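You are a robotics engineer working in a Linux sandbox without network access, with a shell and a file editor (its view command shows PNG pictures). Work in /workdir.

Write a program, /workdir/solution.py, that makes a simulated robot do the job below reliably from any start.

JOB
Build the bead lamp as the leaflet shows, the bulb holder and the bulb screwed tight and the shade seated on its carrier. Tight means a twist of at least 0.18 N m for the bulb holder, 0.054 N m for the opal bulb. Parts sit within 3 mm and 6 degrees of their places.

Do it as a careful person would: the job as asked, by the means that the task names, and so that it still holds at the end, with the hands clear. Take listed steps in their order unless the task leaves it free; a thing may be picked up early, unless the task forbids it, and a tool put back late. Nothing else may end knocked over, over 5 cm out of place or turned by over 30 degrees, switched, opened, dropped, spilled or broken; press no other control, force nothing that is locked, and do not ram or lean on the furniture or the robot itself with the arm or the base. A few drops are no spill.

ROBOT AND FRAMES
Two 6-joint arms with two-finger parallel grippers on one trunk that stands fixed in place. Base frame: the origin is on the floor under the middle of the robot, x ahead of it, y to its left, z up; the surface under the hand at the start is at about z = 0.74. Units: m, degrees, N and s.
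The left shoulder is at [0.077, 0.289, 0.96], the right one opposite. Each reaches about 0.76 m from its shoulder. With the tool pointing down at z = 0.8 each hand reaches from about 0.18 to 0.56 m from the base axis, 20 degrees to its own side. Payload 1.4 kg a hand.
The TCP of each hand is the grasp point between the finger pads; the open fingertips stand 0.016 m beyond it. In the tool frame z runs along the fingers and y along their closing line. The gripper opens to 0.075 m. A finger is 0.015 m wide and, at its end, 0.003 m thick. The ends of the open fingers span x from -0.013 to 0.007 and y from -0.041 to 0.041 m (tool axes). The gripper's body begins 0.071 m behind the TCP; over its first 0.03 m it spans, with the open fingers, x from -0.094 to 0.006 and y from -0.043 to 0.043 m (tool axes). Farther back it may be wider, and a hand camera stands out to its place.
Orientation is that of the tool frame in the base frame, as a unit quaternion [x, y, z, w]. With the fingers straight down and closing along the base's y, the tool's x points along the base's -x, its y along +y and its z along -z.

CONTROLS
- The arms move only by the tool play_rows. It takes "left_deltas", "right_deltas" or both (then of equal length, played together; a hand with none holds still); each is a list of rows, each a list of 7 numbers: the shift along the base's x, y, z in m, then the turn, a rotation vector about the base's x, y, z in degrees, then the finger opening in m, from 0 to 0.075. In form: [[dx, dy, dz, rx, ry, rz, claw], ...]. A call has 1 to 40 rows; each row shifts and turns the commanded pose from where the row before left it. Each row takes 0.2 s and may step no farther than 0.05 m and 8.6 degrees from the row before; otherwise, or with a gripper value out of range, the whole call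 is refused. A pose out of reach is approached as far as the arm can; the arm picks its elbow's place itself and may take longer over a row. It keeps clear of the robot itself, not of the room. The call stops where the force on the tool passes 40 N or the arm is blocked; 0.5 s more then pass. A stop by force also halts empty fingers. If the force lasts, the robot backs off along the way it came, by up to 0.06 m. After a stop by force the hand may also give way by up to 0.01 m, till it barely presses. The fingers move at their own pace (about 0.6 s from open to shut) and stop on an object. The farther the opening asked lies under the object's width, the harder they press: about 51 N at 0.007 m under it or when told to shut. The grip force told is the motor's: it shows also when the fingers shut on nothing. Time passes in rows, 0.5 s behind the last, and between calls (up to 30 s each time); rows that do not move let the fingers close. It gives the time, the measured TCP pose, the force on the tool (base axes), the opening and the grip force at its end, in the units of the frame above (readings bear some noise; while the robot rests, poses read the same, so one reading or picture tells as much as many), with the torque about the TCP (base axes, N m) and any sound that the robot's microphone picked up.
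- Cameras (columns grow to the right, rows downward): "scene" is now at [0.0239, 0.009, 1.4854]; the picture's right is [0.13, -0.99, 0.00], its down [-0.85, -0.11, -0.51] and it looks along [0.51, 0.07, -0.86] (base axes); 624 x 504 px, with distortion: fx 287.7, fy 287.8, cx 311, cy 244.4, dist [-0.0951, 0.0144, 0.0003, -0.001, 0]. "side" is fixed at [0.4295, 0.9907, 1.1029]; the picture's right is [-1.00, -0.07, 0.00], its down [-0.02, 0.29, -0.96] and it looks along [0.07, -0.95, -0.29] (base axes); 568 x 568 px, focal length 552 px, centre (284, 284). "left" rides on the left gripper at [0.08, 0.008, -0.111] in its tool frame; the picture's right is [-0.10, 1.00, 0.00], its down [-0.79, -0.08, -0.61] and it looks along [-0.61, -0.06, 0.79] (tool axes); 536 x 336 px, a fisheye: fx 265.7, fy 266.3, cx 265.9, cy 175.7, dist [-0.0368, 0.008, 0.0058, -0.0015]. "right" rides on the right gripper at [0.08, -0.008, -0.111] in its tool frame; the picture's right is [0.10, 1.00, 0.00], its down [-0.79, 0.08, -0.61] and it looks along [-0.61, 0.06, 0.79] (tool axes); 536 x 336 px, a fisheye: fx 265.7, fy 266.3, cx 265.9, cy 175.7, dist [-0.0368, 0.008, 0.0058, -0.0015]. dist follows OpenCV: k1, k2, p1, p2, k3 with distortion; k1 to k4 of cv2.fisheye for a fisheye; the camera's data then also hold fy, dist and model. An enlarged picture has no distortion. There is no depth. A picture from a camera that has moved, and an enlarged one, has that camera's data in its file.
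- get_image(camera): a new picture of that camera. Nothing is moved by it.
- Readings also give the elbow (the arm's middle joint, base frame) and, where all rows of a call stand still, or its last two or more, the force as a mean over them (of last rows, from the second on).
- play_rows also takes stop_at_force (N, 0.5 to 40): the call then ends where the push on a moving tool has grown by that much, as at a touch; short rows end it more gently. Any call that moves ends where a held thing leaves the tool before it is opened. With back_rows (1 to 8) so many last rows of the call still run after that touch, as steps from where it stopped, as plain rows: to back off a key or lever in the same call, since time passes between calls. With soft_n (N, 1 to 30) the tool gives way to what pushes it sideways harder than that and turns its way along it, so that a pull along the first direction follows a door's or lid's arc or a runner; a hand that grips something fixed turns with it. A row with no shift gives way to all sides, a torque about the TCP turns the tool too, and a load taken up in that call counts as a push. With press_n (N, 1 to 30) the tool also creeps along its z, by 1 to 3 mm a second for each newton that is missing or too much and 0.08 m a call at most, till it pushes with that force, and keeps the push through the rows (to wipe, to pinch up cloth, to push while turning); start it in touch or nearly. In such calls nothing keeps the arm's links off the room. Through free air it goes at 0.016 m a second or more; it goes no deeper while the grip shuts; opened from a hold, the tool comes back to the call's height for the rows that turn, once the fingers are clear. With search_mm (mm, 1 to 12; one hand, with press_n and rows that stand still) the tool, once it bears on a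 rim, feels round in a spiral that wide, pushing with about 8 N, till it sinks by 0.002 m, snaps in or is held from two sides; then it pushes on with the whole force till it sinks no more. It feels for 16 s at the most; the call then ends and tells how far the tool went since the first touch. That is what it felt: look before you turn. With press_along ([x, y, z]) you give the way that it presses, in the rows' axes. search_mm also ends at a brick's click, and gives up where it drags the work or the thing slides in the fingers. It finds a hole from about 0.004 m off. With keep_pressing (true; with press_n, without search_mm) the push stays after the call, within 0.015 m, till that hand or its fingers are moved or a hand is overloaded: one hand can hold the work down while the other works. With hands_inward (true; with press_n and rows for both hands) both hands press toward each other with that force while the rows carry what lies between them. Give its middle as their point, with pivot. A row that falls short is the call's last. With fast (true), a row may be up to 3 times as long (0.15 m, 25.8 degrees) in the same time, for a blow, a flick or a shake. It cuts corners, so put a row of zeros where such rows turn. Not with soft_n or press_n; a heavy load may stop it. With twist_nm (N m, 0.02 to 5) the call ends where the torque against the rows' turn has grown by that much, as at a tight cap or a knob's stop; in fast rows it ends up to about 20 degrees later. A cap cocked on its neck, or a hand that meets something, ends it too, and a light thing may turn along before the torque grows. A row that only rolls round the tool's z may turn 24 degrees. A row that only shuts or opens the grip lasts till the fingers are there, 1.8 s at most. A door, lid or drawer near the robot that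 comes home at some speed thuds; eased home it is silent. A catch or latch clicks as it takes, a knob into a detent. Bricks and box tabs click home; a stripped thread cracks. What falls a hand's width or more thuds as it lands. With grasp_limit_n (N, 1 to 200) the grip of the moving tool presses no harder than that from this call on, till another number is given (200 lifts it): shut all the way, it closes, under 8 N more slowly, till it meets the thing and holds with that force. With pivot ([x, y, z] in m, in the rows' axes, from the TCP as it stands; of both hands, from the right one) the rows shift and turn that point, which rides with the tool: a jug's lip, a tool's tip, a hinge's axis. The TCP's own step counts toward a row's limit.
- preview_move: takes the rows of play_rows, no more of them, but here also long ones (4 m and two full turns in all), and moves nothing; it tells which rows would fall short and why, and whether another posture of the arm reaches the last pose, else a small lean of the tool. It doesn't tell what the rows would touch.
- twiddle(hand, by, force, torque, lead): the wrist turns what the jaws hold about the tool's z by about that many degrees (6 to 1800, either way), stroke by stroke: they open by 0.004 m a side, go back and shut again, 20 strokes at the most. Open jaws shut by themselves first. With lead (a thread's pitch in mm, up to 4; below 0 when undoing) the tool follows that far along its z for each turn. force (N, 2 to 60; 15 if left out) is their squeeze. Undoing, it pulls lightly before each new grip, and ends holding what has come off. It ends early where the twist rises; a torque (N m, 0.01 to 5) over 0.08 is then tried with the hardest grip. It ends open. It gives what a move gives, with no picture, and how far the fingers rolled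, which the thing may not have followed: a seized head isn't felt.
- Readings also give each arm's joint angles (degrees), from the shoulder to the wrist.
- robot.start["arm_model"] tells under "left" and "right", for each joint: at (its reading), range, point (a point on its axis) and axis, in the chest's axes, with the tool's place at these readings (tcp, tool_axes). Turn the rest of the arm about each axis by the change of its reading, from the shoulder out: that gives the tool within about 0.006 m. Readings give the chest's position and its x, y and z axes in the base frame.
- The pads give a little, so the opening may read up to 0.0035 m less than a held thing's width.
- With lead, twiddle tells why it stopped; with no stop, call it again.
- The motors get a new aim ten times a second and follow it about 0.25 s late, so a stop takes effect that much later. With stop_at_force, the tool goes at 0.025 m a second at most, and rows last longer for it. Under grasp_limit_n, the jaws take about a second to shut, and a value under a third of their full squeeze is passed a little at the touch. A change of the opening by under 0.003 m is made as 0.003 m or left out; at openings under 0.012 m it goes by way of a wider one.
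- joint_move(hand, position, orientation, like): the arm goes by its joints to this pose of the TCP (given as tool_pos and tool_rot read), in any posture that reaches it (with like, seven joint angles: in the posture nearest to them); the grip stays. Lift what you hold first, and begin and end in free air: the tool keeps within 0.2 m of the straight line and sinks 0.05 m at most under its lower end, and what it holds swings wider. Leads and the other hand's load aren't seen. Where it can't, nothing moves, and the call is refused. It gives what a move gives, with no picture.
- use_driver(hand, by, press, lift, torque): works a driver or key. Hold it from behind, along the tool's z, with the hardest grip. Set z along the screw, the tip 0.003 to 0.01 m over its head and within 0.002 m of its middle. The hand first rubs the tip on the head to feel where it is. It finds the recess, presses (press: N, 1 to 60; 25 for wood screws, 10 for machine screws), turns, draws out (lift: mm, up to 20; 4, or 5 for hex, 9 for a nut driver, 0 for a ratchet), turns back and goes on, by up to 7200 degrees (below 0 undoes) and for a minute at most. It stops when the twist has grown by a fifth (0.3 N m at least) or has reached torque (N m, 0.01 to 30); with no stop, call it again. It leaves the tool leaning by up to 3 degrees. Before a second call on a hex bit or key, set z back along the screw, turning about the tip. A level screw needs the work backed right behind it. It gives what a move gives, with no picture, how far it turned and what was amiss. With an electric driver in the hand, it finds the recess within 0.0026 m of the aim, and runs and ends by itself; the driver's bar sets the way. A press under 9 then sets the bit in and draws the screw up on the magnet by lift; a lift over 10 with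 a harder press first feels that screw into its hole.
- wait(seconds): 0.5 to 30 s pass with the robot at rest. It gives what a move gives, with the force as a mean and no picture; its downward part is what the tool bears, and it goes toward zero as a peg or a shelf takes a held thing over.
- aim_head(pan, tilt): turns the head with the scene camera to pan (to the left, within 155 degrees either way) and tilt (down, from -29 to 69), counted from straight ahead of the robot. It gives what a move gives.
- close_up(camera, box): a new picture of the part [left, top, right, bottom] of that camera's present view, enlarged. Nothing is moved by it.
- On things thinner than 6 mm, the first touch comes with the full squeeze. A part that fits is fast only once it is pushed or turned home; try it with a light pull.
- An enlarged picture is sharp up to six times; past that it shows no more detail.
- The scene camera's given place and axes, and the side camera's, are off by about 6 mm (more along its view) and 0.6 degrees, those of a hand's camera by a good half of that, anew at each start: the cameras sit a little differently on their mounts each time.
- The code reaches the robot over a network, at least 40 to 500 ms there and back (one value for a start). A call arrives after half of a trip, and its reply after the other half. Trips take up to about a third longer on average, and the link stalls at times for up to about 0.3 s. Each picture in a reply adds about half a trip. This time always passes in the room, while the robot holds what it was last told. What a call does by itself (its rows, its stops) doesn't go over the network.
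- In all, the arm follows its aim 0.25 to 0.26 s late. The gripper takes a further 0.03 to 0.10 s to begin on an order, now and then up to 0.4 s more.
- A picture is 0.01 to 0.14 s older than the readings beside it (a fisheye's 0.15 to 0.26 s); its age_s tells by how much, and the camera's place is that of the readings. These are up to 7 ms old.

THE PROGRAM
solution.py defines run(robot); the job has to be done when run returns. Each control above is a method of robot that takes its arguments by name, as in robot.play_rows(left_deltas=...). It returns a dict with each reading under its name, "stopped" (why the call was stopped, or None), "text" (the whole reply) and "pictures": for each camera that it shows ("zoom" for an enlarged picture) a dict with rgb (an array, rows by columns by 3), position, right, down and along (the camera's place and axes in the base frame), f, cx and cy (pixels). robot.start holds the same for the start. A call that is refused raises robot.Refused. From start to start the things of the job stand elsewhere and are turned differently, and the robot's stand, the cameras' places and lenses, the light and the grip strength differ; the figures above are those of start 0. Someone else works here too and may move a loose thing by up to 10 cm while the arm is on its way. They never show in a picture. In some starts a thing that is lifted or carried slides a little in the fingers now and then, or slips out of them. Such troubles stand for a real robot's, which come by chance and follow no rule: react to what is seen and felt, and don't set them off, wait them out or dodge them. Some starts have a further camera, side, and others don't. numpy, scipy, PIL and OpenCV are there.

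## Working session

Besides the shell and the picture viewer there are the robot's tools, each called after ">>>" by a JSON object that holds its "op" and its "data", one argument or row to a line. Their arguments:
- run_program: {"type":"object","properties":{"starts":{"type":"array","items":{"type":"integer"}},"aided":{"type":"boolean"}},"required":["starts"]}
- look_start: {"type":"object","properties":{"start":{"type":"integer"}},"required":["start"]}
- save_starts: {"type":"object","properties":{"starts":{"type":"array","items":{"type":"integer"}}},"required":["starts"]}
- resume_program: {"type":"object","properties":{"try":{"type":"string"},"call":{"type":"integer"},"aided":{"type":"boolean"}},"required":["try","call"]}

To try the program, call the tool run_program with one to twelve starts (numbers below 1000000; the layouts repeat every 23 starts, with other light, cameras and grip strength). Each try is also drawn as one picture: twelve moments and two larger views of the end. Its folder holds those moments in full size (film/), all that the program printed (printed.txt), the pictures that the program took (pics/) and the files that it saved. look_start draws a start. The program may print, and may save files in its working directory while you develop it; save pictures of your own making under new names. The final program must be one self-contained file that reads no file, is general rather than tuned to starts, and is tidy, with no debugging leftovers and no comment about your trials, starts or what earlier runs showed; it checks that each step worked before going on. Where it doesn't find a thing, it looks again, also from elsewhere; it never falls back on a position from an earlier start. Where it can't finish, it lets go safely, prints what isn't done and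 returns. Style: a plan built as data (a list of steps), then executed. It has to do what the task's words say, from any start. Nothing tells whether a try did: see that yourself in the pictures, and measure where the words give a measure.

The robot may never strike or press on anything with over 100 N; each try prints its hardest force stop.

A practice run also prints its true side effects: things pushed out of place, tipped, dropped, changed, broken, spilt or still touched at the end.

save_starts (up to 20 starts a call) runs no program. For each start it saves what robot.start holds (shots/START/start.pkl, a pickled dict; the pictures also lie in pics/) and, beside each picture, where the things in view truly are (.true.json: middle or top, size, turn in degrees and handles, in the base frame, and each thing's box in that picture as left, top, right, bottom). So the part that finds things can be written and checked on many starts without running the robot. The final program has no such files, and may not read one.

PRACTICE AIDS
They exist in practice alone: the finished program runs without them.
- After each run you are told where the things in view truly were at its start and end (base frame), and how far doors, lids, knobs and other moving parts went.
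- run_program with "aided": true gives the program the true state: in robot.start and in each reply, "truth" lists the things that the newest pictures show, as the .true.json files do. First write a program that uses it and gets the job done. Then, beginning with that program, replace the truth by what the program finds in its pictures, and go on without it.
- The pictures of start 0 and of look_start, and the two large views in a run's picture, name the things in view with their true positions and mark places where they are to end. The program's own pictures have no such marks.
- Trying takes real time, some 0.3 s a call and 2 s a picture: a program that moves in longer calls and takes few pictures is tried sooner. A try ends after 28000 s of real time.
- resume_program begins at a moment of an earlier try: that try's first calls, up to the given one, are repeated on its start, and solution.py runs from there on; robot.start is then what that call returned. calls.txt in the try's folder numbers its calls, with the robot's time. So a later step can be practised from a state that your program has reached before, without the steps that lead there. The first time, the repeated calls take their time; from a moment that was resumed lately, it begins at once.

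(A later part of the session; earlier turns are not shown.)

View /workdir/runs/043_start209/film.png

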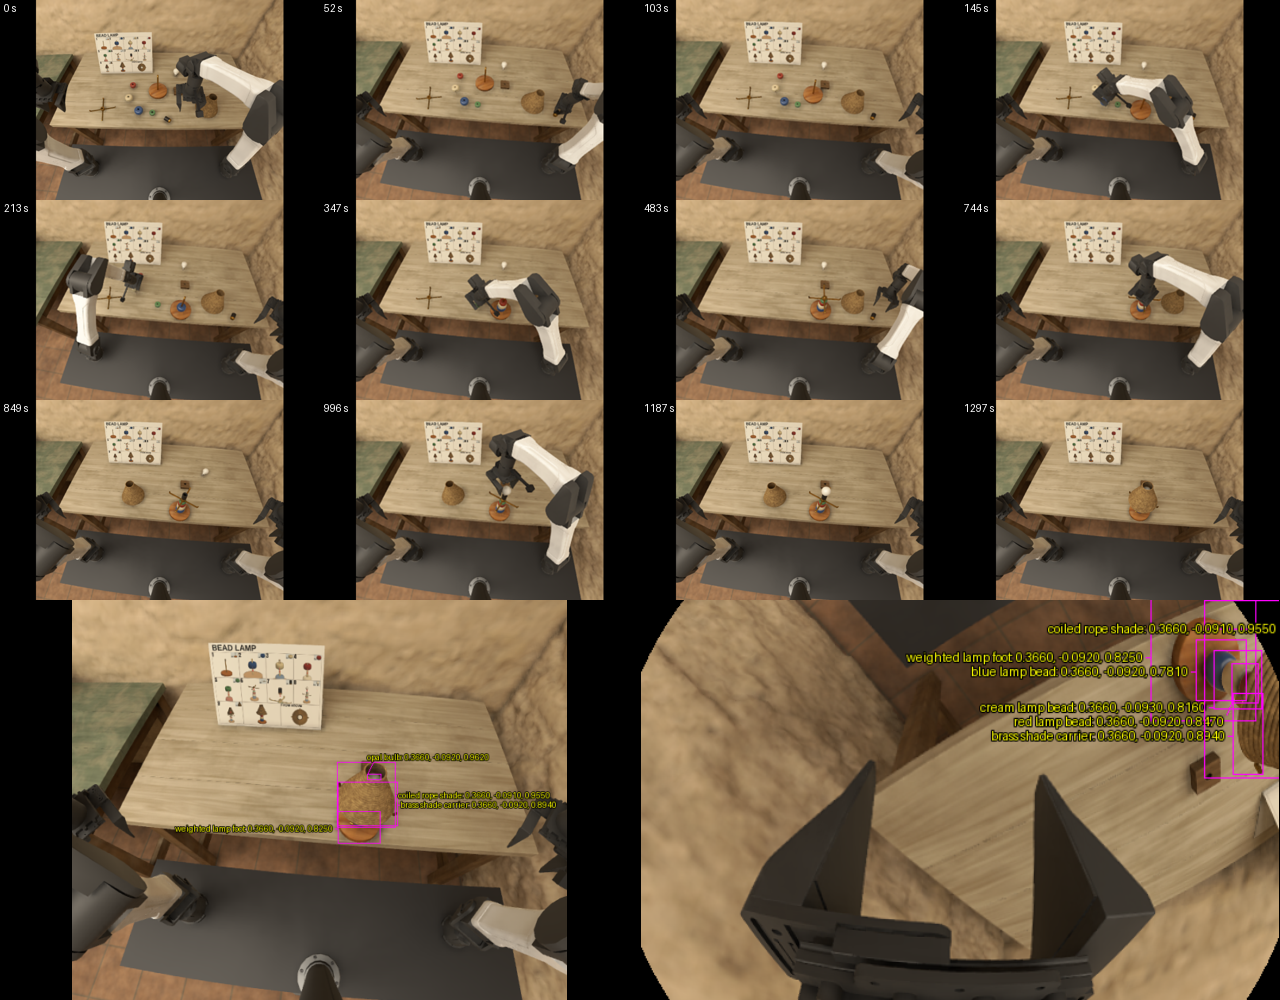

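```bash
cd /workdir; cat src/m_screw.py; ls runs/043_start204; tail -30 runs/043_start204/calls.txt | cut -c1-220; cat runs/043_start209/printed.txt
```

```text
from l_mount import *

STEP = 6
# For each screwed part: the force (N) of the grip, the twist (N m) that it is given,
# the pitch (m) of its thread, and the steps between two readings of the twist near its seat.
THREADS = {"holder": (200, 0.28, 0.001, 4), "bulb": (18, 0.13, 0.0028, 2)}


def circling(room, T):
    """Tool poses got by turning T clockwise round the lamp's axis."""
    point, R = room.lamp[0].at(0), about(UP, -np.radians(np.arange(0, 360, STEP)))
    return pose(R, point - R @ point) @ T


def best_stroke(room, thing):
    """The arm that can turn a part on the lamp farthest in one go: its first grip and the number of steps."""
    best, most = None, 8
    for arm, G in itertools.product(room.arms, grasps(thing.name)):
        lean = angle(G[:3, 2], -UP)
        if lean < 25 and abs(G[2, 1]) < 0.01:
            poses = circling(room, pose(p=room.lamp[0].at(thing.level)) @ G)
            q, spare = arm.solve(poses)
            fine = spare > 0.05
            if fine.sum() - lean / 3 > most:
                fine &= room.clearance(arm, q, gape(thing.name), things=around(room, thing)) > 0.004
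                labels = ndimage.label(np.r_[fine, fine])[0]
                run = np.flatnonzero(labels == np.bincount(labels, labels > 0).argmax()) % len(fine)
                if fine.any() and len(run) - lean / 3 > most:
                    best = arm, shifted(poses[run[0]], -room.lamp[0].at(thing.level)), len(run)
                    most = len(run) - lean / 3
    if best is None:
        raise Trouble("no hand has room to turn the %s" % thing.name)
    return best


def see_screwed(room, arm, thing):
    """Measure where the lamp stands and how far a part is screwed in."""
    carrier, close = room.things["carrier"], column(room, thing.level - 0.02, thing.level + 0.06, 0.03)
    for doubt in (0.002, 0.007):
        thing.doubt, room.lamp[0].doubt, carrier.doubt = 0.002, doubt, doubt
        if look(room, [arm], carrier, close).get(thing, 0.0) > 0.45:
            return
    raise Trouble("the %s doesn't show on the lamp" % thing.name)


def stroke(arm, thing, path, twists):
    """Turn the gripped part along a path, noting the twists. True if it has got tight."""
    _, tight, pitch, fewest = THREADS[thing.name]
    free_steps = (thing.level - LEVELS[thing.name][2] - 0.0008) / pitch * 360 / STEP
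    done, high = 1, 0
    while done < len(path):
        count = 1 if high else int(np.clip(free_steps - done, fewest, 12))
        if arm.follow(path[done:done + count], 1.2, push=-2 * UP, free=False, rest=2):
            raise Trouble("the hand was stopped while it turned the %s" % thing.name)
        done += count
        twists.append(arm.twist)
        high = high + 1 if arm.twist > np.median(twists) + tight else 0
        if high == 2:
            return True
    return False


def screw(room, thing):
    """Put a part on the lamp and screw it tight, stroke by stroke."""
    thread(room, thing)
    force, seat = THREADS[thing.name][0], LEVELS[thing.name][2]
    arm, first, steps = best_stroke(room, thing)

    def path(rise=0.0):
        return arm.nearest(circling(room, shifted(first, room.lamp[0].at(thing.level + rise)))[:steps])

    room.park(room.other(arm))
    arm.claw = gape(thing.name)
    room.travel(arm, path(0.03)[-1])
    for part in (slice(-1, None), slice(None, steps // 2, -1), slice(steps // 2, None, -1)):
        arm.follow(path(0.03)[part], 1.5, rest=2)
        see_screwed(room, arm, thing)
    twists = [0.07] * 3
    for _ in range(8 + 400 // steps):
        T = arm.model.forward(path()[0])
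        arm.settle(T, 0.001)
        arm.set_claw(0.0, force)
        gripped = abs(arm.opening - GRIPS[thing.name][2] + 0.001) < 0.005
        tight = gripped and stroke(arm, thing, path(), twists)
        arm.set_claw(gape(thing.name))
        back = path(0.002)
        arm.follow(back[np.abs(back - arm.q).max(1).argmin()::-1], 2.0, push=np.zeros(3), rest=2)
        see_screwed(room, arm, thing)
        if tight and thing.level < seat + 0.003:
            thing.tight = True
            arm.follow(path(0.03)[:1], 0.5)
            return
    raise Trouble("the %s does not get tight" % thing.name)
calls.txt
film
film.png
pics
printed.txt
solution.py
634 1185.2 s get_image
635 1185.7 s get_image
636 1188.7 s play_rows
637 1189.0 s get_image
638 1189.5 s get_image
639 1192.8 s play_rows
640 1193.1 s get_image
641 1193.6 s get_image
642 1196.8 s play_rows
643 1197.2 s get_image
644 1197.7 s get_image
645 1200.5 s play_rows
646 1200.8 s get_image
647 1201.3 s get_image
648 1203.9 s play_rows
649 1205.1 s play_rows
650 1206.3 s play_rows
651 1207.5 s play_rows
652 1208.8 s play_rows
653 1209.1 s get_image
654 1209.6 s get_image
655 1212.2 s play_rows
656 1212.5 s get_image
657 1213.0 s get_image
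658 1214.6 s play_rows
659 1216.6 s play_rows
660 1216.9 s get_image
661 1217.5 s get_image
662 1222.8 s play_rows
663 1228.5 s play_rows
Trouble: the foot slipped out of the fingers.
Trouble: the shade slipped out of the fingers.
Trouble: the shade slipped out of the fingers.
Trouble: the shade slipped out of the fingers.
The lamp is built.
```

>>> {"op": "run_program", "data": {
  "starts": [212,213,214,215,216,217,218,219,220,221,222,223],
  "aided": false
}}

```text
start 212: the program ran to its end; ended at 1074 s after 583 calls; force stops 0; side effects: none; picture: runs/044_start212/film.png
truly, at the start (base frame, m): weighted lamp foot middle [0.463, 0.098, 0.825], turned -31.0 degrees; blue lamp bead middle [0.539, 0.269, 0.759], turned -180.0 degrees; cream lamp bead middle [0.35, 0.304, 0.756], turned -150.0 degrees; red lamp bead middle [0.446, 0.317, 0.754], turned 10.0 degrees; green lamp bead middle [0.594, 0.089, 0.752], turned 105.0 degrees; brass shade carrier middle [0.492, 0.568, 0.748], turned 96.0 degrees; coiled rope shade middle [0.525, -0.26, 0.806], turned 86.0 degrees; bulb holder middle [0.407, -0.045, 0.753], turned 150.0 degrees; opal bulb middle [0.351, -0.191, 0.757], turned -89.0 degrees; drilled bulb block middle [0.52, -0.08, 0.751], turned -90.0 degrees
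truly, at the end (base frame, m): weighted lamp foot middle [0.327, 0.124, 0.825], turned -30.0 degrees; blue lamp bead middle [0.327, 0.123, 0.781], turned 140.0 degrees; cream lamp bead middle [0.327, 0.123, 0.816], turned 172.0 degrees; red lamp bead middle [0.327, 0.123, 0.847], turned -27.0 degrees; green lamp bead middle [0.327, 0.123, 0.874], turned 82.0 degrees; brass shade carrier middle [0.327, 0.123, 0.894], turned 2.0 degrees; coiled rope shade middle [0.328, 0.124, 0.955], turned 145.0 degrees; bulb holder middle [0.327, 0.124, 0.923], turned -177.0 degrees; opal bulb middle [0.327, 0.124, 0.962], turned -133.0 degrees
The lamp is built.

start 213: the program ran to its end; ended at 1251 s after 626 calls; force stops 0; side effects: none; picture: runs/044_start213/film.png
truly, at the start (base frame, m): weighted lamp foot middle [0.45, 0.12, 0.825], turned -90.0 degrees; blue lamp bead middle [0.288, 0.27, 0.759], turned 71.0 degrees; cream lamp bead middle [0.404, 0.233, 0.756], turned -7.0 degrees; red lamp bead middle [0.564, 0.26, 0.754], turned -97.0 degrees; green lamp bead middle [0.327, 0.068, 0.752], turned -104.0 degrees; brass shade carrier middle [0.4, 0.512, 0.748], turned -142.0 degrees; coiled rope shade middle [0.562, -0.247, 0.806], turned 131.0 degrees; bulb holder middle [0.582, 0.069, 0.753], turned -178.0 degrees; opal bulb middle [0.556, -0.062, 0.757], turned 22.0 degrees; drilled bulb block middle [0.47, -0.03, 0.751], turned -90.0 degrees; leaflet middle [0.735, 0.372, 0.873], turned -86.0 degrees
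truly, at the end (base frame, m): weighted lamp foot middle [0.291, -0.116, 0.825], turned -138.0 degrees; blue lamp bead middle [0.291, -0.115, 0.781], turned 66.0 degrees; cream lamp bead middle [0.291, -0.116, 0.816], turned -55.0 degrees; red lamp bead middle [0.291, -0.116, 0.847], turned -163.0 degrees; green lamp bead middle [0.29, -0.116, 0.874], turned -127.0 degrees; brass shade carrier middle [0.291, -0.116, 0.894], turned 161.0 degrees; coiled rope shade middle [0.291, -0.115, 0.955], turned 156.0 degrees; bulb holder middle [0.291, -0.116, 0.923], turned 78.0 degrees; opal bulb middle [0.291, -0.116, 0.962], turned 123.0 degrees
Trouble: the cream has slid to the fingertips.
The lamp is built.

start 214: the program ran to its end; ended at 1141 s after 646 calls; force stops 0; side effects: none; picture: runs/044_start214/film.png
truly, at the start (base frame, m): weighted lamp foot middle [0.593, 0.052, 0.825], turned -58.0 degrees; blue lamp bead middle [0.396, 0.17, 0.759], turned -17.0 degrees; cream lamp bead middle [0.543, 0.268, 0.756], turned -159.0 degrees; red lamp bead middle [0.549, 0.186, 0.754], turned -99.0 degrees; green lamp bead middle [0.44, 0.282, 0.752], turned -96.0 degrees; brass shade carrier middle [0.541, 0.444, 0.748], turned 130.0 degrees; coiled rope shade middle [0.514, -0.369, 0.806], turned -75.0 degrees; bulb holder middle [0.502, -0.101, 0.753], turned 62.0 degrees; opal bulb middle [0.75, -0.09, 0.757], turned -18.0 degrees
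truly, at the end (base frame, m): weighted lamp foot middle [0.374, 0.056, 0.825], turned -81.0 degrees; blue lamp bead middle [0.374, 0.056, 0.781], turned 7.0 degrees; cream lamp bead middle [0.374, 0.055, 0.816], turned 146.0 degrees; red lamp bead middle [0.373, 0.055, 0.847], turned -139.0 degrees; green lamp bead middle [0.374, 0.056, 0.874], turned -123.0 degrees; brass shade carrier middle [0.374, 0.056, 0.894], turned 77.0 degrees; coiled rope shade middle [0.374, 0.054, 0.955], turned 9.0 degrees; bulb holder middle [0.374, 0.056, 0.923], turned 173.0 degrees; opal bulb middle [0.374, 0.056, 0.962], turned -56.0 degrees
Trouble: the green is not where it was.
The lamp is built.

start 215: the program ran to its end; ended at 1031 s after 755 calls; force stops 0; side effects: none; picture: runs/044_start215/film.png
truly, at the start (base frame, m): weighted lamp foot middle [0.513, 0.0, 0.825], turned 76.0 degrees; blue lamp bead middle [0.51, 0.248, 0.759], turned -88.0 degrees; cream lamp bead middle [0.532, 0.386, 0.756], turned -20.0 degrees; red lamp bead middle [0.387, 0.146, 0.754], turned -119.0 degrees; green lamp bead middle [0.419, -0.141, 0.752], turned 89.0 degrees; brass shade carrier middle [0.464, 0.541, 0.748], turned -11.0 degrees; coiled rope shade middle [0.432, -0.307, 0.806], turned -120.0 degrees; bulb holder middle [0.678, -0.358, 0.753], turned 22.0 degrees; opal bulb middle [0.688, -0.126, 0.757], turned 70.0 degrees; drilled bulb block middle [0.57, -0.13, 0.751], turned -90.0 degrees
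truly, at the end (base frame, m): weighted lamp foot middle [0.469, -0.005, 0.825], turned 54.0 degrees; blue lamp bead middle [0.469, -0.005, 0.781], turned -64.0 degrees; cream lamp bead middle [0.469, -0.005, 0.816], turned -70.0 degrees; red lamp bead middle [0.469, -0.005, 0.847], turned -151.0 degrees; green lamp bead middle [0.469, -0.005, 0.874], turned 84.0 degrees; brass shade carrier middle [0.469, -0.005, 0.894], turned -94.0 degrees; coiled rope shade middle [0.432, -0.307, 0.806], turned -120.0 degrees; bulb holder middle [0.469, -0.005, 0.923], turned -111.0 degrees; opal bulb middle [0.469, -0.005, 0.97], turned 158.0 degrees
Trouble: the lamp is not where it was.
Trouble: the holder won't go onto the lamp.
Trouble: no hand has room to turn the bulb.
Trouble: no hand has room to turn the bulb.
Trouble: no hand has room to turn the bulb.
Trouble: no hand has room to turn the bulb.
Trouble: no hand has room to turn the bulb.
Trouble: no hand has room to turn the bulb.
Given up. Not done: screw in the bulb, seat the shade.

start 216: the program ran to its end; ended at 1074 s after 627 calls; force stops 0; side effects: none; picture: runs/044_start216/film.png
truly, at the start (base frame, m): weighted lamp foot middle [0.463, 0.089, 0.825], turned -167.0 degrees; blue lamp bead middle [0.421, 0.33, 0.759], turned -101.0 degrees; cream lamp bead middle [0.594, 0.15, 0.756], turned -53.0 degrees; red lamp bead middle [0.317, 0.189, 0.754], turned -153.0 degrees; green lamp bead middle [0.445, 0.209, 0.752], turned 77.0 degrees; brass shade carrier middle [0.453, 0.54, 0.748], turned -120.0 degrees; coiled rope shade middle [0.407, -0.22, 0.806], turned 6.0 degrees; bulb holder middle [0.431, -0.044, 0.753], turned -88.0 degrees; opal bulb middle [0.656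, 0.0, 0.757], turned 91.0 degrees; drilled bulb block middle [0.52, -0.08, 0.751], turned -90.0 degrees
truly, at the end (base frame, m): weighted lamp foot middle [0.34, 0.076, 0.825], turned 179.0 degrees; blue lamp bead middle [0.34, 0.076, 0.781], turned -154.0 degrees; cream lamp bead middle [0.339, 0.076, 0.816], turned -74.0 degrees; red lamp bead middle [0.34, 0.077, 0.847], turned -177.0 degrees; green lamp bead middle [0.34, 0.076, 0.874], turned 39.0 degrees; brass shade carrier middle [0.34, 0.076, 0.894], turned 160.0 degrees; coiled rope shade middle [0.34, 0.075, 0.955], turned 9.0 degrees; bulb holder middle [0.34, 0.076, 0.923], turned -135.0 degrees; opal bulb middle [0.34, 0.076, 0.962], turned 120.0 degrees
Trouble: the cream slipped out of the fingers.
Trouble: the cream is not where it was.
The lamp is built.

start 217: the program ran to its end; ended at 1096 s after 627 calls; force stops 0; side effects: none; picture: runs/044_start217/film.png
truly, at the start (base frame, m): weighted lamp foot middle [0.425, 0.159, 0.825], turned -172.0 degrees; blue lamp bead middle [0.292, 0.274, 0.759], turned 53.0 degrees; cream lamp bead middle [0.606, 0.317, 0.756], turned 151.0 degrees; red lamp bead middle [0.276, 0.169, 0.754], turned -96.0 degrees; green lamp bead middle [0.614, 0.215, 0.752], turned -151.0 degrees; brass shade carrier middle [0.375, 0.443, 0.748], turned 164.0 degrees; coiled rope shade middle [0.469, -0.215, 0.806], turned -50.0 degrees; bulb holder middle [0.539, 0.128, 0.753], turned 124.0 degrees; opal bulb middle [0.458, -0.091, 0.757], turned 82.0 degrees; drilled bulb block middle [0.563, -0.035, 0.751], turned -116.0 degrees
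truly, at the end (base frame, m): weighted lamp foot middle [0.296, 0.017, 0.825], turned 157.0 degrees; blue lamp bead middle [0.296, 0.017, 0.781], turned 37.0 degrees; cream lamp bead middle [0.296, 0.017, 0.816], turned 104.0 degrees; red lamp bead middle [0.295, 0.017, 0.847], turned -130.0 degrees; green lamp bead middle [0.295, 0.016, 0.874], turned 171.0 degrees; brass shade carrier middle [0.296, 0.016, 0.894], turned 102.0 degrees; coiled rope shade middle [0.295, 0.018, 0.955], turned -7.0 degrees; bulb holder middle [0.296, 0.017, 0.923], turned -165.0 degrees; opal bulb middle [0.296, 0.017, 0.962], turned 7.0 degrees
The lamp is built.

start 218: the program ran to its end; ended at 1354 s after 751 calls; force stops 0; side effects: none; picture: runs/044_start218/film.png
truly, at the start (base frame, m): weighted lamp foot middle [0.475, 0.134, 0.825], turned -179.0 degrees; blue lamp bead middle [0.277, 0.019, 0.759], turned 154.0 degrees; cream lamp bead middle [0.5, 0.265, 0.756], turned -10.0 degrees; red lamp bead middle [0.348, 0.211, 0.754], turned -18.0 degrees; green lamp bead middle [0.28, 0.36, 0.752], turned 148.0 degrees; brass shade carrier middle [0.447, 0.473, 0.748], turned 66.0 degrees; coiled rope shade middle [0.355, -0.337, 0.806], turned 130.0 degrees; bulb holder middle [0.387, -0.042, 0.753], turned -77.0 degrees; opal bulb middle [0.619, -0.059, 0.757], turned -70.0 degrees; drilled bulb block middle [0.47, -0.08, 0.751], turned -90.0 degrees
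truly, at the end (base frame, m): weighted lamp foot middle [0.342, -0.169, 0.825], turned 121.0 degrees; blue lamp bead middle [0.342, -0.168, 0.781], turned 99.0 degrees; cream lamp bead middle [0.342, -0.168, 0.816], turned -107.0 degrees; red lamp bead middle [0.342, -0.168, 0.847], turned -93.0 degrees; green lamp bead middle [0.342, -0.168, 0.874], turned -35.0 degrees; brass shade carrier middle [0.342, -0.169, 0.894], turned -46.0 degrees; coiled rope shade middle [0.343, -0.168, 0.955], turned 169.0 degrees; bulb holder middle [0.342, -0.169, 0.923], turned 151.0 degrees; opal bulb middle [0.342, -0.169, 0.962], turned 128.0 degrees
Trouble: the lamp is not where it was.
Trouble: the shade slipped out of the fingers.
The lamp is built.

start 219: the program ran to its end; ended at 910 s after 564 calls; force stops 0; side effects: none; picture: runs/044_start219/film.png
truly, at the start (base frame, m): weighted lamp foot middle [0.446, 0.134, 0.825], turned -90.0 degrees; blue lamp bead middle [0.466, 0.277, 0.759], turned 60.0 degrees; cream lamp bead middle [0.46, 0.375, 0.756], turned 54.0 degrees; red lamp bead middle [0.643, 0.214, 0.754], turned -174.0 degrees; green lamp bead middle [0.316, 0.163, 0.752], turned -145.0 degrees; brass shade carrier middle [0.539, 0.569, 0.748], turned -58.0 degrees; coiled rope shade middle [0.499, -0.184, 0.806], turned -85.0 degrees; bulb holder middle [0.559, 0.216, 0.753], turned -37.0 degrees; opal bulb middle [0.67, 0.081, 0.757], turned 72.0 degrees; drilled bulb block middle [0.52, 0.02, 0.751], turned -90.0 degrees
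truly, at the end (base frame, m): weighted lamp foot middle [0.324, -0.064, 0.825], turned -125.0 degrees; blue lamp bead middle [0.324, -0.064, 0.781], turned -4.0 degrees; cream lamp bead middle [0.324, -0.065, 0.816], turned -27.0 degrees; red lamp bead middle [0.324, -0.064, 0.847], turned 121.0 degrees; green lamp bead middle [0.324, -0.064, 0.874], turned -164.0 degrees; brass shade carrier middle [0.324, -0.064, 0.894], turned -110.0 degrees; coiled rope shade middle [0.324, -0.065, 0.955], turned -68.0 degrees; bulb holder middle [0.324, -0.064, 0.923], turned 17.0 degrees; opal bulb middle [0.324, -0.064, 0.962], turned 118.0 degrees
The lamp is built.

start 220: the program ran to its end; ended at 1257 s after 690 calls; force stops 0; side effects: none; picture: runs/044_start220/film.png
truly, at the start (base frame, m): weighted lamp foot middle [0.518, 0.062, 0.825], turned -5.0 degrees; blue lamp bead middle [0.642, 0.109, 0.759], turned 100.0 degrees; cream lamp bead middle [0.389, 0.167, 0.756], turned 113.0 degrees; red lamp bead middle [0.418, 0.26, 0.754], turned 13.0 degrees; green lamp bead middle [0.715, 0.001, 0.752], turned 125.0 degrees; brass shade carrier middle [0.503, 0.472, 0.748], turned 62.0 degrees; coiled rope shade middle [0.567, -0.372, 0.806], turned -42.0 degrees; bulb holder middle [0.374, 0.059, 0.753], turned 155.0 degrees; opal bulb middle [0.383, -0.093, 0.757], turned 119.0 degrees; drilled bulb block middle [0.57, -0.18, 0.751], turned -90.0 degrees
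truly, at the end (base frame, m): weighted lamp foot middle [0.378, -0.102, 0.825], turned -73.0 degrees; blue lamp bead middle [0.378, -0.101, 0.781], turned 33.0 degrees; cream lamp bead middle [0.378, -0.101, 0.816], turned 45.0 degrees; red lamp bead middle [0.378, -0.102, 0.847], turned -88.0 degrees; green lamp bead middle [0.378, -0.101, 0.874], turned 66.0 degrees; brass shade carrier middle [0.378, -0.102, 0.894], turned -52.0 degrees; coiled rope shade middle [0.379, -0.101, 0.955], turned -11.0 degrees; bulb holder middle [0.378, -0.102, 0.923], turned 44.0 degrees; opal bulb middle [0.378, -0.102, 0.962], turned 171.0 degrees
Trouble: the bulb is not where it was.
Trouble: the shade is not where it was.
The lamp is built.

start 221: the program ran to its end; ended at 928 s after 560 calls; force stops 0; side effects: none; picture: runs/044_start221/film.png
truly, at the start (base frame, m): weighted lamp foot middle [0.5, 0.12, 0.825], turned -90.0 degrees; blue lamp bead middle [0.331, 0.313, 0.759], turned -30.0 degrees; cream lamp bead middle [0.543, 0.309, 0.756], turned -61.0 degrees; red lamp bead middle [0.438, 0.229, 0.754], turned 82.0 degrees; green lamp bead middle [0.677, 0.235, 0.752], turned -174.0 degrees; brass shade carrier middle [0.461, 0.565, 0.748], turned -139.0 degrees; coiled rope shade middle [0.428, -0.191, 0.806], turned -176.0 degrees; bulb holder middle [0.41, -0.01, 0.753], turned 28.0 degrees; opal bulb middle [0.64, 0.03, 0.757], turned 49.0 degrees; drilled bulb block middle [0.52, -0.03, 0.751], turned -90.0 degrees
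truly, at the end (base frame, m): weighted lamp foot middle [0.338, 0.105, 0.825], turned -97.0 degrees; blue lamp bead middle [0.337, 0.105, 0.781], turned -68.0 degrees; cream lamp bead middle [0.338, 0.105, 0.816], turned -98.0 degrees; red lamp bead middle [0.337, 0.106, 0.847], turned 63.0 degrees; green lamp bead middle [0.337, 0.105, 0.874], turned 145.0 degrees; brass shade carrier middle [0.338, 0.106, 0.894], turned -170.0 degrees; coiled rope shade middle [0.338, 0.105, 0.955], turned -160.0 degrees; bulb holder middle [0.338, 0.105, 0.923], turned 124.0 degrees; opal bulb middle [0.338, 0.105, 0.962], turned 98.0 degrees
The lamp is built.

start 222: the program ran to its end; ended at 946 s after 548 calls; force stops 0; side effects: none; picture: runs/044_start222/film.png
truly, at the start (base frame, m): weighted lamp foot middle [0.305, -0.124, 0.825], turned 96.0 degrees; blue lamp bead middle [0.398, 0.149, 0.759], turned 19.0 degrees; cream lamp bead middle [0.425, 0.256, 0.756], turned 30.0 degrees; red lamp bead middle [0.538, 0.093, 0.754], turned -107.0 degrees; green lamp bead middle [0.275, 0.22, 0.752], turned 133.0 degrees; brass shade carrier middle [0.375, 0.438, 0.748], turned -108.0 degrees; coiled rope shade middle [0.493, -0.354, 0.806], turned 19.0 degrees; bulb holder middle [0.341, 0.012, 0.753], turned 70.0 degrees; opal bulb middle [0.507, -0.018, 0.757], turned 157.0 degrees; drilled bulb block middle [0.47, -0.13, 0.751], turned -90.0 degrees
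truly, at the end (base frame, m): weighted lamp foot middle [0.305, -0.128, 0.825], turned 92.0 degrees; blue lamp bead middle [0.305, -0.128, 0.781], turned -14.0 degrees; cream lamp bead middle [0.306, -0.128, 0.816], turned -34.0 degrees; red lamp bead middle [0.305, -0.127, 0.847], turned -153.0 degrees; green lamp bead middle [0.305, -0.128, 0.874], turned 83.0 degrees; brass shade carrier middle [0.305, -0.128, 0.894], turned 145.0 degrees; coiled rope shade middle [0.304, -0.127, 0.955], turned 59.0 degrees; bulb holder middle [0.305, -0.128, 0.923], turned 52.0 degrees; opal bulb middle [0.305, -0.128, 0.962], turned 168.0 degrees
The lamp is built.

start 223: the program ran to its end; ended at 1136 s after 609 calls; force stops 0; side effects: none; picture: runs/044_start223/film.png
truly, at the start (base frame, m): weighted lamp foot middle [0.537, 0.055, 0.825], turned -123.0 degrees; blue lamp bead middle [0.362, 0.14, 0.759], turned -105.0 degrees; cream lamp bead middle [0.429, -0.205, 0.756], turned 61.0 degrees; red lamp bead middle [0.445, 0.213, 0.754], turned 84.0 degrees; green lamp bead middle [0.342, 0.056, 0.752], turned -24.0 degrees; brass shade carrier middle [0.503, 0.366, 0.748], turned -91.0 degrees; coiled rope shade middle [0.482, -0.377, 0.806], turned -144.0 degrees; bulb holder middle [0.317, -0.038, 0.753], turned -124.0 degrees; opal bulb middle [0.531, -0.112, 0.764], turned 141.0 degrees; drilled bulb block middle [0.561, -0.148, 0.751], turned -125.0 degrees
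truly, at the end (base frame, m): weighted lamp foot middle [0.336, -0.082, 0.825], turned -170.0 degrees; blue lamp bead middle [0.337, -0.083, 0.781], turned -149.0 degrees; cream lamp bead middle [0.337, -0.082, 0.816], turned 60.0 degrees; red lamp bead middle [0.336, -0.082, 0.847], turned 28.0 degrees; green lamp bead middle [0.337, -0.082, 0.874], turned -41.0 degrees; brass shade carrier middle [0.337, -0.082, 0.894], turned 163.0 degrees; coiled rope shade middle [0.337, -0.083, 0.955], turned -104.0 degrees; bulb holder middle [0.336, -0.082, 0.923], turned 53.0 degrees; opal bulb middle [0.336, -0.082, 0.962], turned -178.0 degrees
The lamp is built.
```

View /workdir/runs/044_start215/film.png

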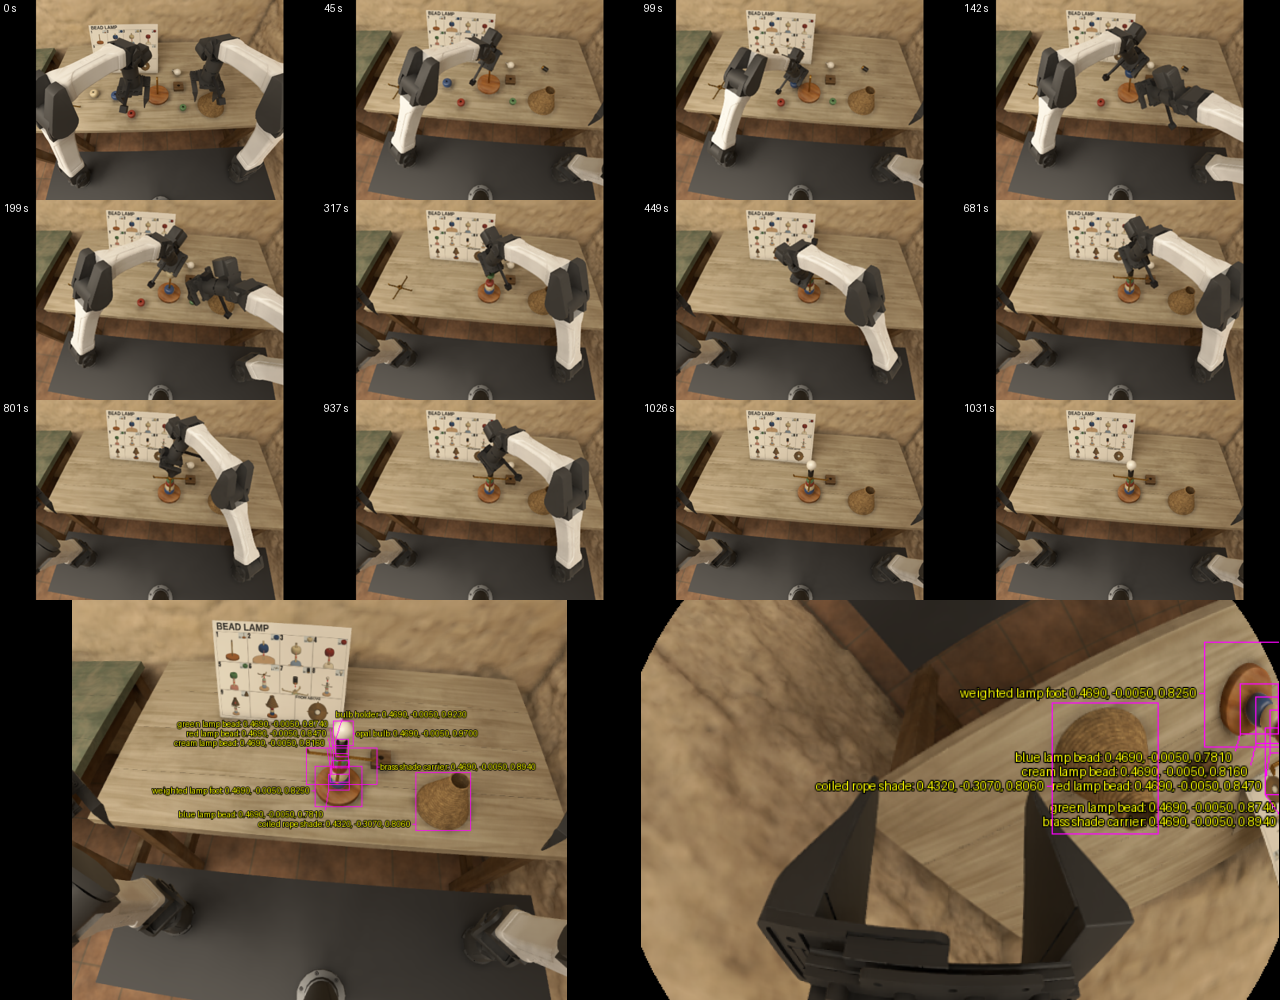

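```bash
cd /workdir; cat src/k_skills.py src/l_mount.py
```

```text
from j_plan import *


def surround(thing, grow=1.6):
    return thing.centre + grow * (apply(thing.T, thing.dots) - thing.centre)


def off_axis(room, thing):
    return (thing.at(0) - room.lamp[0].at(0)) * [1, 1, 0]


def at_rest(thing):
    """The pose in which a thing comes to rest when it is let go on the table."""
    tilt = angle(thing.axis, UP)
    tilt -= min(PATCHES[thing.name][3][:1 if thing.name == "bulb" else None], key=lambda rest: abs(rest - tilt))
    R = about(unit(np.cross(thing.axis, UP)), math.radians(tilt))
    return grounded(thing, turned(thing.T, R, thing.at(PATCHES[thing.name][1])))


def see_held(room, arms, slip, close=None):
    """Measure how the first arm holds its part. Gives the shares of all things in view."""
    thing = arms[0].held
    if close is None and thing.radius < 0.06:
        close = surround(thing)
    for slip in (slip, 0.012):
        shares = look(room, arms, thing, close, slip)
        if shares.get(thing, 0.0) > 0.45:
            return shares
    raise Trouble("the %s doesn't show in the fingers" % thing.name)


def take(room, arm, thing, P, G):
    """Take a part, whose pose is P, with the tool at G in its axes. False if it turns out to lie elsewhere."""
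    height, _, width, force = GRIPS[thing.name]
    room.park(room.other(arm))
    thing.T, arm.claw = P, OPEN
    room.travel(arm, arm.solve(backed(P @ G, BACK))[0])
    for back, thing.doubt in ((0.03, 0.006), (0.0, 0.002)):
        close = surround(thing) if not upright(P) else None
        if look(room, [arm], thing, close).get(thing, 0.0) < 0.5:
            raise Trouble("the %s is not where it was" % thing.name)
        if np.linalg.norm(gap(P, thing.T) * [1, 1, 1, 0.06, 0.06, 0.06]) > 0.015:
            return False
        arm.claw = gape(thing.name)
        arm.move(backed(thing.T @ G, back), 0.5 if back else 0.3, free=bool(back), rest=2 if back else 1)
    arm.settle(thing.T @ G, 0.0012)
    arm.set_claw(0.0, force)
    if not width - 0.006 < arm.opening < width + 0.004:
        raise Trouble("the fingers missed the %s" % thing.name)
    T = arm.T
    arm.held, arm.grip, arm.width = thing, inv(T) @ thing.T, arm.opening
    if thing in room.lamp:
        room.lamp.remove(thing)
    if thing.name == "foot":
        arm.model.burden(True)
        arm.move(arm.T, push=9 * UP, free=False)
    lift = 0.04 * UP + (0.015 * unit(off_axis(room, thing)) if thing.perched and room.lamp else 0)
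    thing.perched = False
    arm.move(shifted(T, lift), 0.4, rest=2)
    see_held(room, [arm], 0.003)
    if thing.name in BEADS + ("bulb",) and apply(arm.grip, height * UP)[2] > 0.0125:
        raise Trouble("the %s has slid to the fingertips" % thing.name)
    return True


def let_go(arm):
    thing, arm.held = arm.held, None
    arm.set_claw(gape(thing.name))
    if thing.name == "foot":
        arm.model.burden(False)
    arm.back_off(0.04)


def put_down(room, arm, P):
    """Put the held part on the table at pose P."""
    thing = arm.held
    heavy = thing.name == "foot"
    room.travel(arm, arm.solve(shifted(P @ inv(arm.grip), 0.035 * UP))[0], 0.5 if heavy else 1.0, heavy)
    see_held(room, [arm], 0.003)
    P = grounded(thing, straightened(thing, P[:3, 2], P[:3, 3]))
    T = P @ inv(arm.grip)
    T = shifted(T, sunk(T, gape(thing.name)) * UP)
    arm.move(shifted(T, 0.006 * UP), 0.3)
    if heavy:
        arm.bias *= 0
    else:
        arm.settle(shifted(T, 0.006 * UP), 0.0015)
    arm.move(shifted(T, (0.0 if heavy else -0.002) * UP), 0.15, push=np.zeros(3), free=False)
    let_go(arm)
    thing.T, thing.doubt = at_rest(thing), 0.006
    close = surround(thing) if not upright(P) else None
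    if look(room, [arm], thing, close).get(thing, 0.0) < 0.5:
        raise Trouble("the %s did not stay where it was put" % thing.name)


def fetch(room, thing, goal):
    """Get a part into a hand that can take it to its goal, by way of stops on the table. Gives that arm."""
    for _ in range(7):
        way, arm = Way(room, thing, goal), room.bearer(thing)
        if arm is None:
            arm, P, G = way.start()
            if not take(room, arm, thing, P, G):
                continue
        stop = way.onward(arm)
        if stop is None:
            return arm
        put_down(room, arm, stop)
    raise Trouble("the %s can't be got into a fitting grip" % thing.name)


def bring(room, thing, poses):
    """Move a part to the easiest of these poses on the table."""
    arm = fetch(room, thing, lambda arm, grips: table_effort(room, arm, thing, poses, grips, DROP))
    put_down(room, arm, best_leaving(room, arm, poses)[0])


def grasp_effort(room, thing, P, others):
    """The least effort of getting a hand to a part at pose P between these other things."""
    T = (lying(thing, P)[None] @ grasps(thing.name)[:, None]).reshape(-1, 4, 4)
    stages = np.array([T, backed(T, BACK / 2), backed(T, BACK), shifted(T, 0.03 * UP)])
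    return min(effort(room, arm, stages, gape(thing.name), others, 3).min() for arm in room.arms)


def pushes(room, thing):
    """Ways to push a part over the table with the shut fingers: their cost, the arm, the tool's pose and the shift."""
    others, dots = around(room, thing), apply(thing.T, thing.dots)
    aim, tools = thing.at(PATCHES[thing.name][1]), backed(leaning(np.arange(-60, 61, 10)), 0.016)
    for way in SPINS[:, :3, 0]:
        tip = (aim + (((dots - aim) @ way).min() - 0.014) * way) * [1, 1, 0] + TABLE * UP
        T = shifted(tools[np.abs(tools[:, :3, 1] @ way) > 0.6], tip)
        T = shifted(T, (sunk(T, 0.0)[:, None].clip(0, 0.009) + 0.003) * UP)
        stages = np.array([T, backed(T, BACK / 2), backed(T, BACK)])
        costs = np.array([effort(room, arm, stages, 0.0, others + [thing], 3) for arm in room.arms])
        costs -= 8 * np.abs(T[:, :3, 1] @ way) + 3 * abs(way @ thing.axis)
        for length in (0.03, 0.06, 0.09, 0.12):
            steps = np.outer(length - np.array([0.02, 0.01, 0.0]), way)
            free = [elbow_room(room, dots + step, others, (0.0,)).min() for step in steps]
            if min(free) < -0.007 or np.isinf(costs).all():
                break
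            stages = np.array([shifted(T, step + 0.012 * way) for step in steps[1:]])
            costs += np.array([effort(room, arm, stages, 0.0, others, 2) for arm in room.arms]) / 4
            side, best = np.unravel_index(costs.argmin(), costs.shape)
            after = min(grasp_effort(room, thing, shifted(thing.T, steps[-1]), others), 30)
            yield costs.min() + after + 300 * max(0.04 - free[-1], 0), room.arms[side], T[best], steps[-1] + 0.012 * way


def nudge(room, thing):
    """Push a part that is hemmed in out into the open."""
    cost, arm, T, push = min(pushes(room, thing), key=lambda way: way[0], default=[np.inf] * 4)
    if np.isinf(cost):
        raise Trouble("no hand can get at the %s" % thing.name)
    G = inv(thing.T) @ T
    room.park(room.other(arm))
    arm.set_claw(0.0, 15)
    room.travel(arm, arm.solve(backed(T, BACK))[0])
    for back, thing.doubt in ((0.03, 0.006), (0.0, 0.002)):
        look(room, [arm], thing)
        arm.move(backed(thing.T @ G, back), 0.3, rest=2)
    arm.move(shifted(thing.T @ G, push), 0.1, free=False)
    del room.things[thing.name]
    arm.move(shifted(arm.T, -0.008 * unit(push)), 0.2)
    arm.back_off(BACK)
    arm.set_claw(OPEN)


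def rake(room, thing, shade):
    """Draw a part that is out of reach nearer, with the shade put over it like a cup."""
    others = [other for other in around(room, thing) if other is not shade]
    ways = np.vstack([length * SPINS[:, :3, 0] for length in (0.08, 0.11, 0.14, 0.18)])
    starts = thing.centre * [1, 1, 0] + TABLE * UP + (0.062 - thing.radius) * unit(ways)
    ends = starts + ways - 0.045 * unit(ways)
    free = np.min([elbow_room(room, starts + t * ways, others) for t in np.linspace(0, 1, 6)], 0)
    reach = np.min([np.linalg.norm(ends[:, :2] - arm.origin[:2, 3], axis=1) for arm in room.arms], 0)
    best = np.argmin(reach.clip(0.5) + 0.3 * np.linalg.norm(ways, axis=1) + 5 * (0.1 - free).clip(0))
    start, end = starts[best], starts[best] + ways[best]
    if free[best] < 0.082:
        raise Trouble("the %s is out of the hands' reach" % thing.name)

    def goal(arm, grips):
        T = np.array([pose(p=point) @ SPINS @ grips[:, None] for point in (start, end)])
        return effort(room, arm, np.vstack([T, shifted(T, 0.07 * UP)]), OPEN, others, 2)

    arm = fetch(room, shade, goal)
    P = pose(p=start + 0.07 * UP) @ SPINS[goal(arm, inv(arm.grip)[None]).argmin()]
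    room.travel(arm, arm.solve(P @ inv(arm.grip))[0])
    see_held(room, [arm], 0.003)
    for point in (start + 0.006 * UP, end + 0.006 * UP, end + 0.07 * UP):
        T = straightened(shade, UP, point) @ inv(arm.grip)
        arm.move(T, 0.2, rest=3)
        arm.settle(T, 0.002, shade.at(0))
        thing.T = shifted(thing.T, (shade.at(0) - 0.045 * unit(end - start) - thing.centre) * [1, 1, 0])
    poses = np.vstack(stops(room, shade))
    bring(room, shade, poses[np.linalg.norm(poses[:, :3, 3] - thing.centre, axis=1) > 0.2])
    del room.things[thing.name]


def stand(room, foot):
    """Stand the foot where both arms can work on the lamp, first clearing away the parts that lie there."""
    here = foot.T[None, :3, 3] * [1, 1, 0] + TABLE * UP
    points = np.vstack([here, places(room, 0.01)])
    costs = site_costs(room, points)
    costs[0] += np.inf if room.bearer(foot) else -CLEARING
    room.site = points[costs.argmin()]
    for thing in around(room, foot):
        if thing.name in GRIPS and crowding(thing, room.site[None])[0] > CLEARING and not room.bearer(foot):
            bring(room, thing, np.vstack(stops(room, thing)))
    if costs.argmin() > 0:
        bring(room, foot, alike("foot", pose(p=room.site)))
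    if site_costs(room, foot.T[None, :3, 3])[0] > costs.min() + 12:
        raise Trouble("the foot does not stand where it should")
    room.lamp, room.site = [foot], None
from k_skills import *

OFFERS, HOVER = 6, 0.025
# The share of its outline that must show of a part on the lamp, where that is not a half:
# less for dark ones that mirror their surroundings, more for a pale one that chance edges can mimic.
SHOWING = {"blue": 0.35, "holder": 0.38, "bulb": 0.66}


def tool_over_lamp(room, arm, level):
    """The tool's pose that holds its part upright on the lamp's axis at a level."""
    return straightened(arm.held, UP, room.lamp[0].at(level)) @ inv(arm.grip)


def column(room, low, high, radius):
    """The corners of a box round the lamp's axis."""
    return room.lamp[0].at(0) + np.array(list(itertools.product((-radius, radius), (-radius, radius), (low, high))))


def see_over_lamp(room, arms, slip):
    """Measure the held part against the lamp."""
    thing = arms[0].held
    close = column(room, LEVELS[thing.name][0] - 0.05, thing.level + 0.05, min(thing.radius, 0.035))
    shares = see_held(room, arms, slip, None if thing.name == "shade" else close)
    if max(shares.get(part, 0.0) for part in room.lamp) < 0.55:
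        raise Trouble("the lamp is not where it was")
    if angle(thing.axis, UP) > 22 or thing.name == "bulb" and shares[thing] < 0.66:
        raise Trouble("the %s has turned in the fingers" % thing.name)


def call_watcher(room, arm, T, crossed=None):
    """Have the other arm's camera watch from the side, if it can, how a part is lowered from the tool's pose T.

    Gives the arms that look."""
    other, (meet, leave, _) = room.other(arm), LEVELS[arm.held.name]
    postures = arm.solve(np.array([shifted(T, -dz * UP) for dz in (0.02, 0.0, meet + HOVER - leave)]))[0]
    q = watch_posture(room, other, room.lamp[0].at(leave if arm.held.name == "shade" else meet), postures, crossed)
    if q is None:
        return [arm]
    other.claw = OPEN
    room.travel(other, q)
    return [arm, other]


def hover(room, thing):
    """Fetch a part and hold it over the lamp. Gives the arms that look, the holding one first."""
    meet = LEVELS[thing.name][0]
    arm = fetch(room, thing, lambda arm, grips: lamp_effort(room, arm, thing, grips))
    T = on_lamp(room, meet + HOVER)[lamp_effort(room, arm, thing, inv(arm.grip)[None]).argmin()] @ inv(arm.grip)
    if np.linalg.norm(off_axis(room, thing)) < 0.02:
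        T = tool_over_lamp(room, arm, meet + HOVER)
    room.travel(arm, arm.solve(T)[0])
    arms = call_watcher(room, arm, T)
    room.lamp[0].doubt = 0.005
    see_over_lamp(room, arms, 0.003)
    arm.move(tool_over_lamp(room, arm, meet + 0.011), 0.3, rest=2)
    see_over_lamp(room, arms, 0.001)
    return arms


def align(room, arms, level, offset, within):
    """Hold the part at a level, on the lamp's axis but for the offset."""
    arm, thing = arms[0], arms[0].held
    for _ in range(4):
        T = shifted(tool_over_lamp(room, arm, level), offset)
        arm.move(T, 0.15, rest=2)
        arm.settle(T, 0.7 * within, thing.at(0))
        see_over_lamp(room, arms, 0.0005)
        if np.linalg.norm(off_axis(room, thing) - offset) < within and angle(thing.axis, UP) < 2:
            return


def enter(room, arms):
    """Get the held part's lower end onto the rod or into the socket.

    After a miss it aims off against the side that it missed to; after two it is watched from elsewhere."""
    arm, thing = arms[0], arms[0].held
    meet, leave, _ = LEVELS[thing.name]
    depth, offset = max(meet - 0.011, leave - 0.004), np.zeros(3)
    for offer in range(1, OFFERS + 1):
        align(room, arms, meet + 0.004, offset, 0.0007)
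        for level in (depth, depth - 0.004):
            arm.move(shifted(tool_over_lamp(room, arm, level), offset), 0.08, free=False, rest=2)
            see_over_lamp(room, arms, 0.001)
            miss = off_axis(room, thing)
            if thing.level < max(meet - 0.006, leave + 0.002) and np.linalg.norm(miss) < 0.004:
                return
            if angle(thing.axis, UP) > 5:
                break
        offset = 0.7 * offset - 0.0008 * unit(miss)
        arm.move(shifted(arm.T, 0.014 * UP), 0.3, rest=2)
        if offer in (2, 4) and len(arms) > 1:
            call_watcher(room, arm, tool_over_lamp(room, arm, meet + HOVER), (arms[1].T @ arms[1].mount)[:3, 3])
            offset /= 2
        see_over_lamp(room, arms, 0.002)
    raise Trouble("the %s won't go onto the lamp" % thing.name)


def lower(room, arm):
    """Guide the held part down the rod as far as the hand has room."""
    thing = arm.held
    levels = np.arange(thing.level - 0.002, LEVELS[thing.name][2], -0.002)
    if len(levels):
        q, spare = arm.solve(np.array([tool_over_lamp(room, arm, level) for level in levels]))
        fine = (spare > 0.01) & (room.clearance(arm, q, gape(thing.name)) > 0.003) | (levels >= LEVELS[thing.name][1])
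        if fine[0]:
            arm.follow(q[:fine.cumprod().sum()], 0.2, free=False)


def seen_on_lamp(room, arms, thing):
    """Whether a part shows on the lamp. It counts as one of the lamp's parts if it does."""
    meet, leave, seat = LEVELS[thing.name]
    level = leave if thing.name in SCREWED else seat
    thing.T, thing.doubt = straightened(thing, UP, room.lamp[0].at(level)), 0.004
    room.things[thing.name], room.lamp[0].doubt = thing, 0.003
    room.lamp.append(thing)
    close = None if thing.name == "shade" else column(room, level - 0.02, level + 0.06, 0.035)
    share = look(room, arms, thing, close).get(thing, 0.0)
    if share > SHOWING.get(thing.name, 0.5) and seat - 0.004 < thing.level < level + 0.005:
        return True
    room.lamp.remove(thing)
    return False


def thread(room, thing):
    """Put a part on the rod, or the bulb into the holder."""
    if thing in room.lamp:
        return
    arms = hover(room, thing)
    enter(room, arms)
    if thing.name in BEADS:
        room.park(room.other(arms[0]))
        arms = arms[:1]
    if thing.name not in SCREWED:
        lower(room, arms[0])
    let_go(arms[0])
    if not seen_on_lamp(room, arms, thing):
        del room.things[thing.name]
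        raise Trouble("the %s doesn't show on the lamp" % thing.name)
    room.park(room.other(arms[0]))


def cover(room, shade):
    """Lower the shade over the bulb and seat it between the carrier's tabs."""
    meet, _, seat = LEVELS["shade"]
    arms = hover(room, shade)
    arm, offset = arms[0], np.zeros(3)
    for level in (meet - 0.03, seat + 0.035):
        arm.move(tool_over_lamp(room, arm, level), 0.3, rest=2)
        see_over_lamp(room, arms, 0.001)
    align(room, arms, seat + 0.018, offset, 0.002)
    for _ in range(3):
        align(room, arms, seat + 0.006, offset, 0.0012)
        for level in (seat - 0.003, seat - 0.007):
            arm.move(shifted(tool_over_lamp(room, arm, level), offset), 0.1, free=False, rest=2)
            see_over_lamp(room, arms, 0.002)
            if shade.level < seat + 0.002:
                break
        miss = off_axis(room, shade)
        if np.linalg.norm(miss) < 0.0016:
            break
        offset = 0.7 * offset - 0.0008 * unit(miss)
    let_go(arm)
    if not seen_on_lamp(room, arms, shade):
        raise Trouble("the shade doesn't show on the carrier")
    if np.linalg.norm(off_axis(room, shade)) > 0.003 or shade.level > seat + 0.0025 or angle(shade.axis, UP) > 2.5:
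        raise Trouble("the shade sits askew")
```

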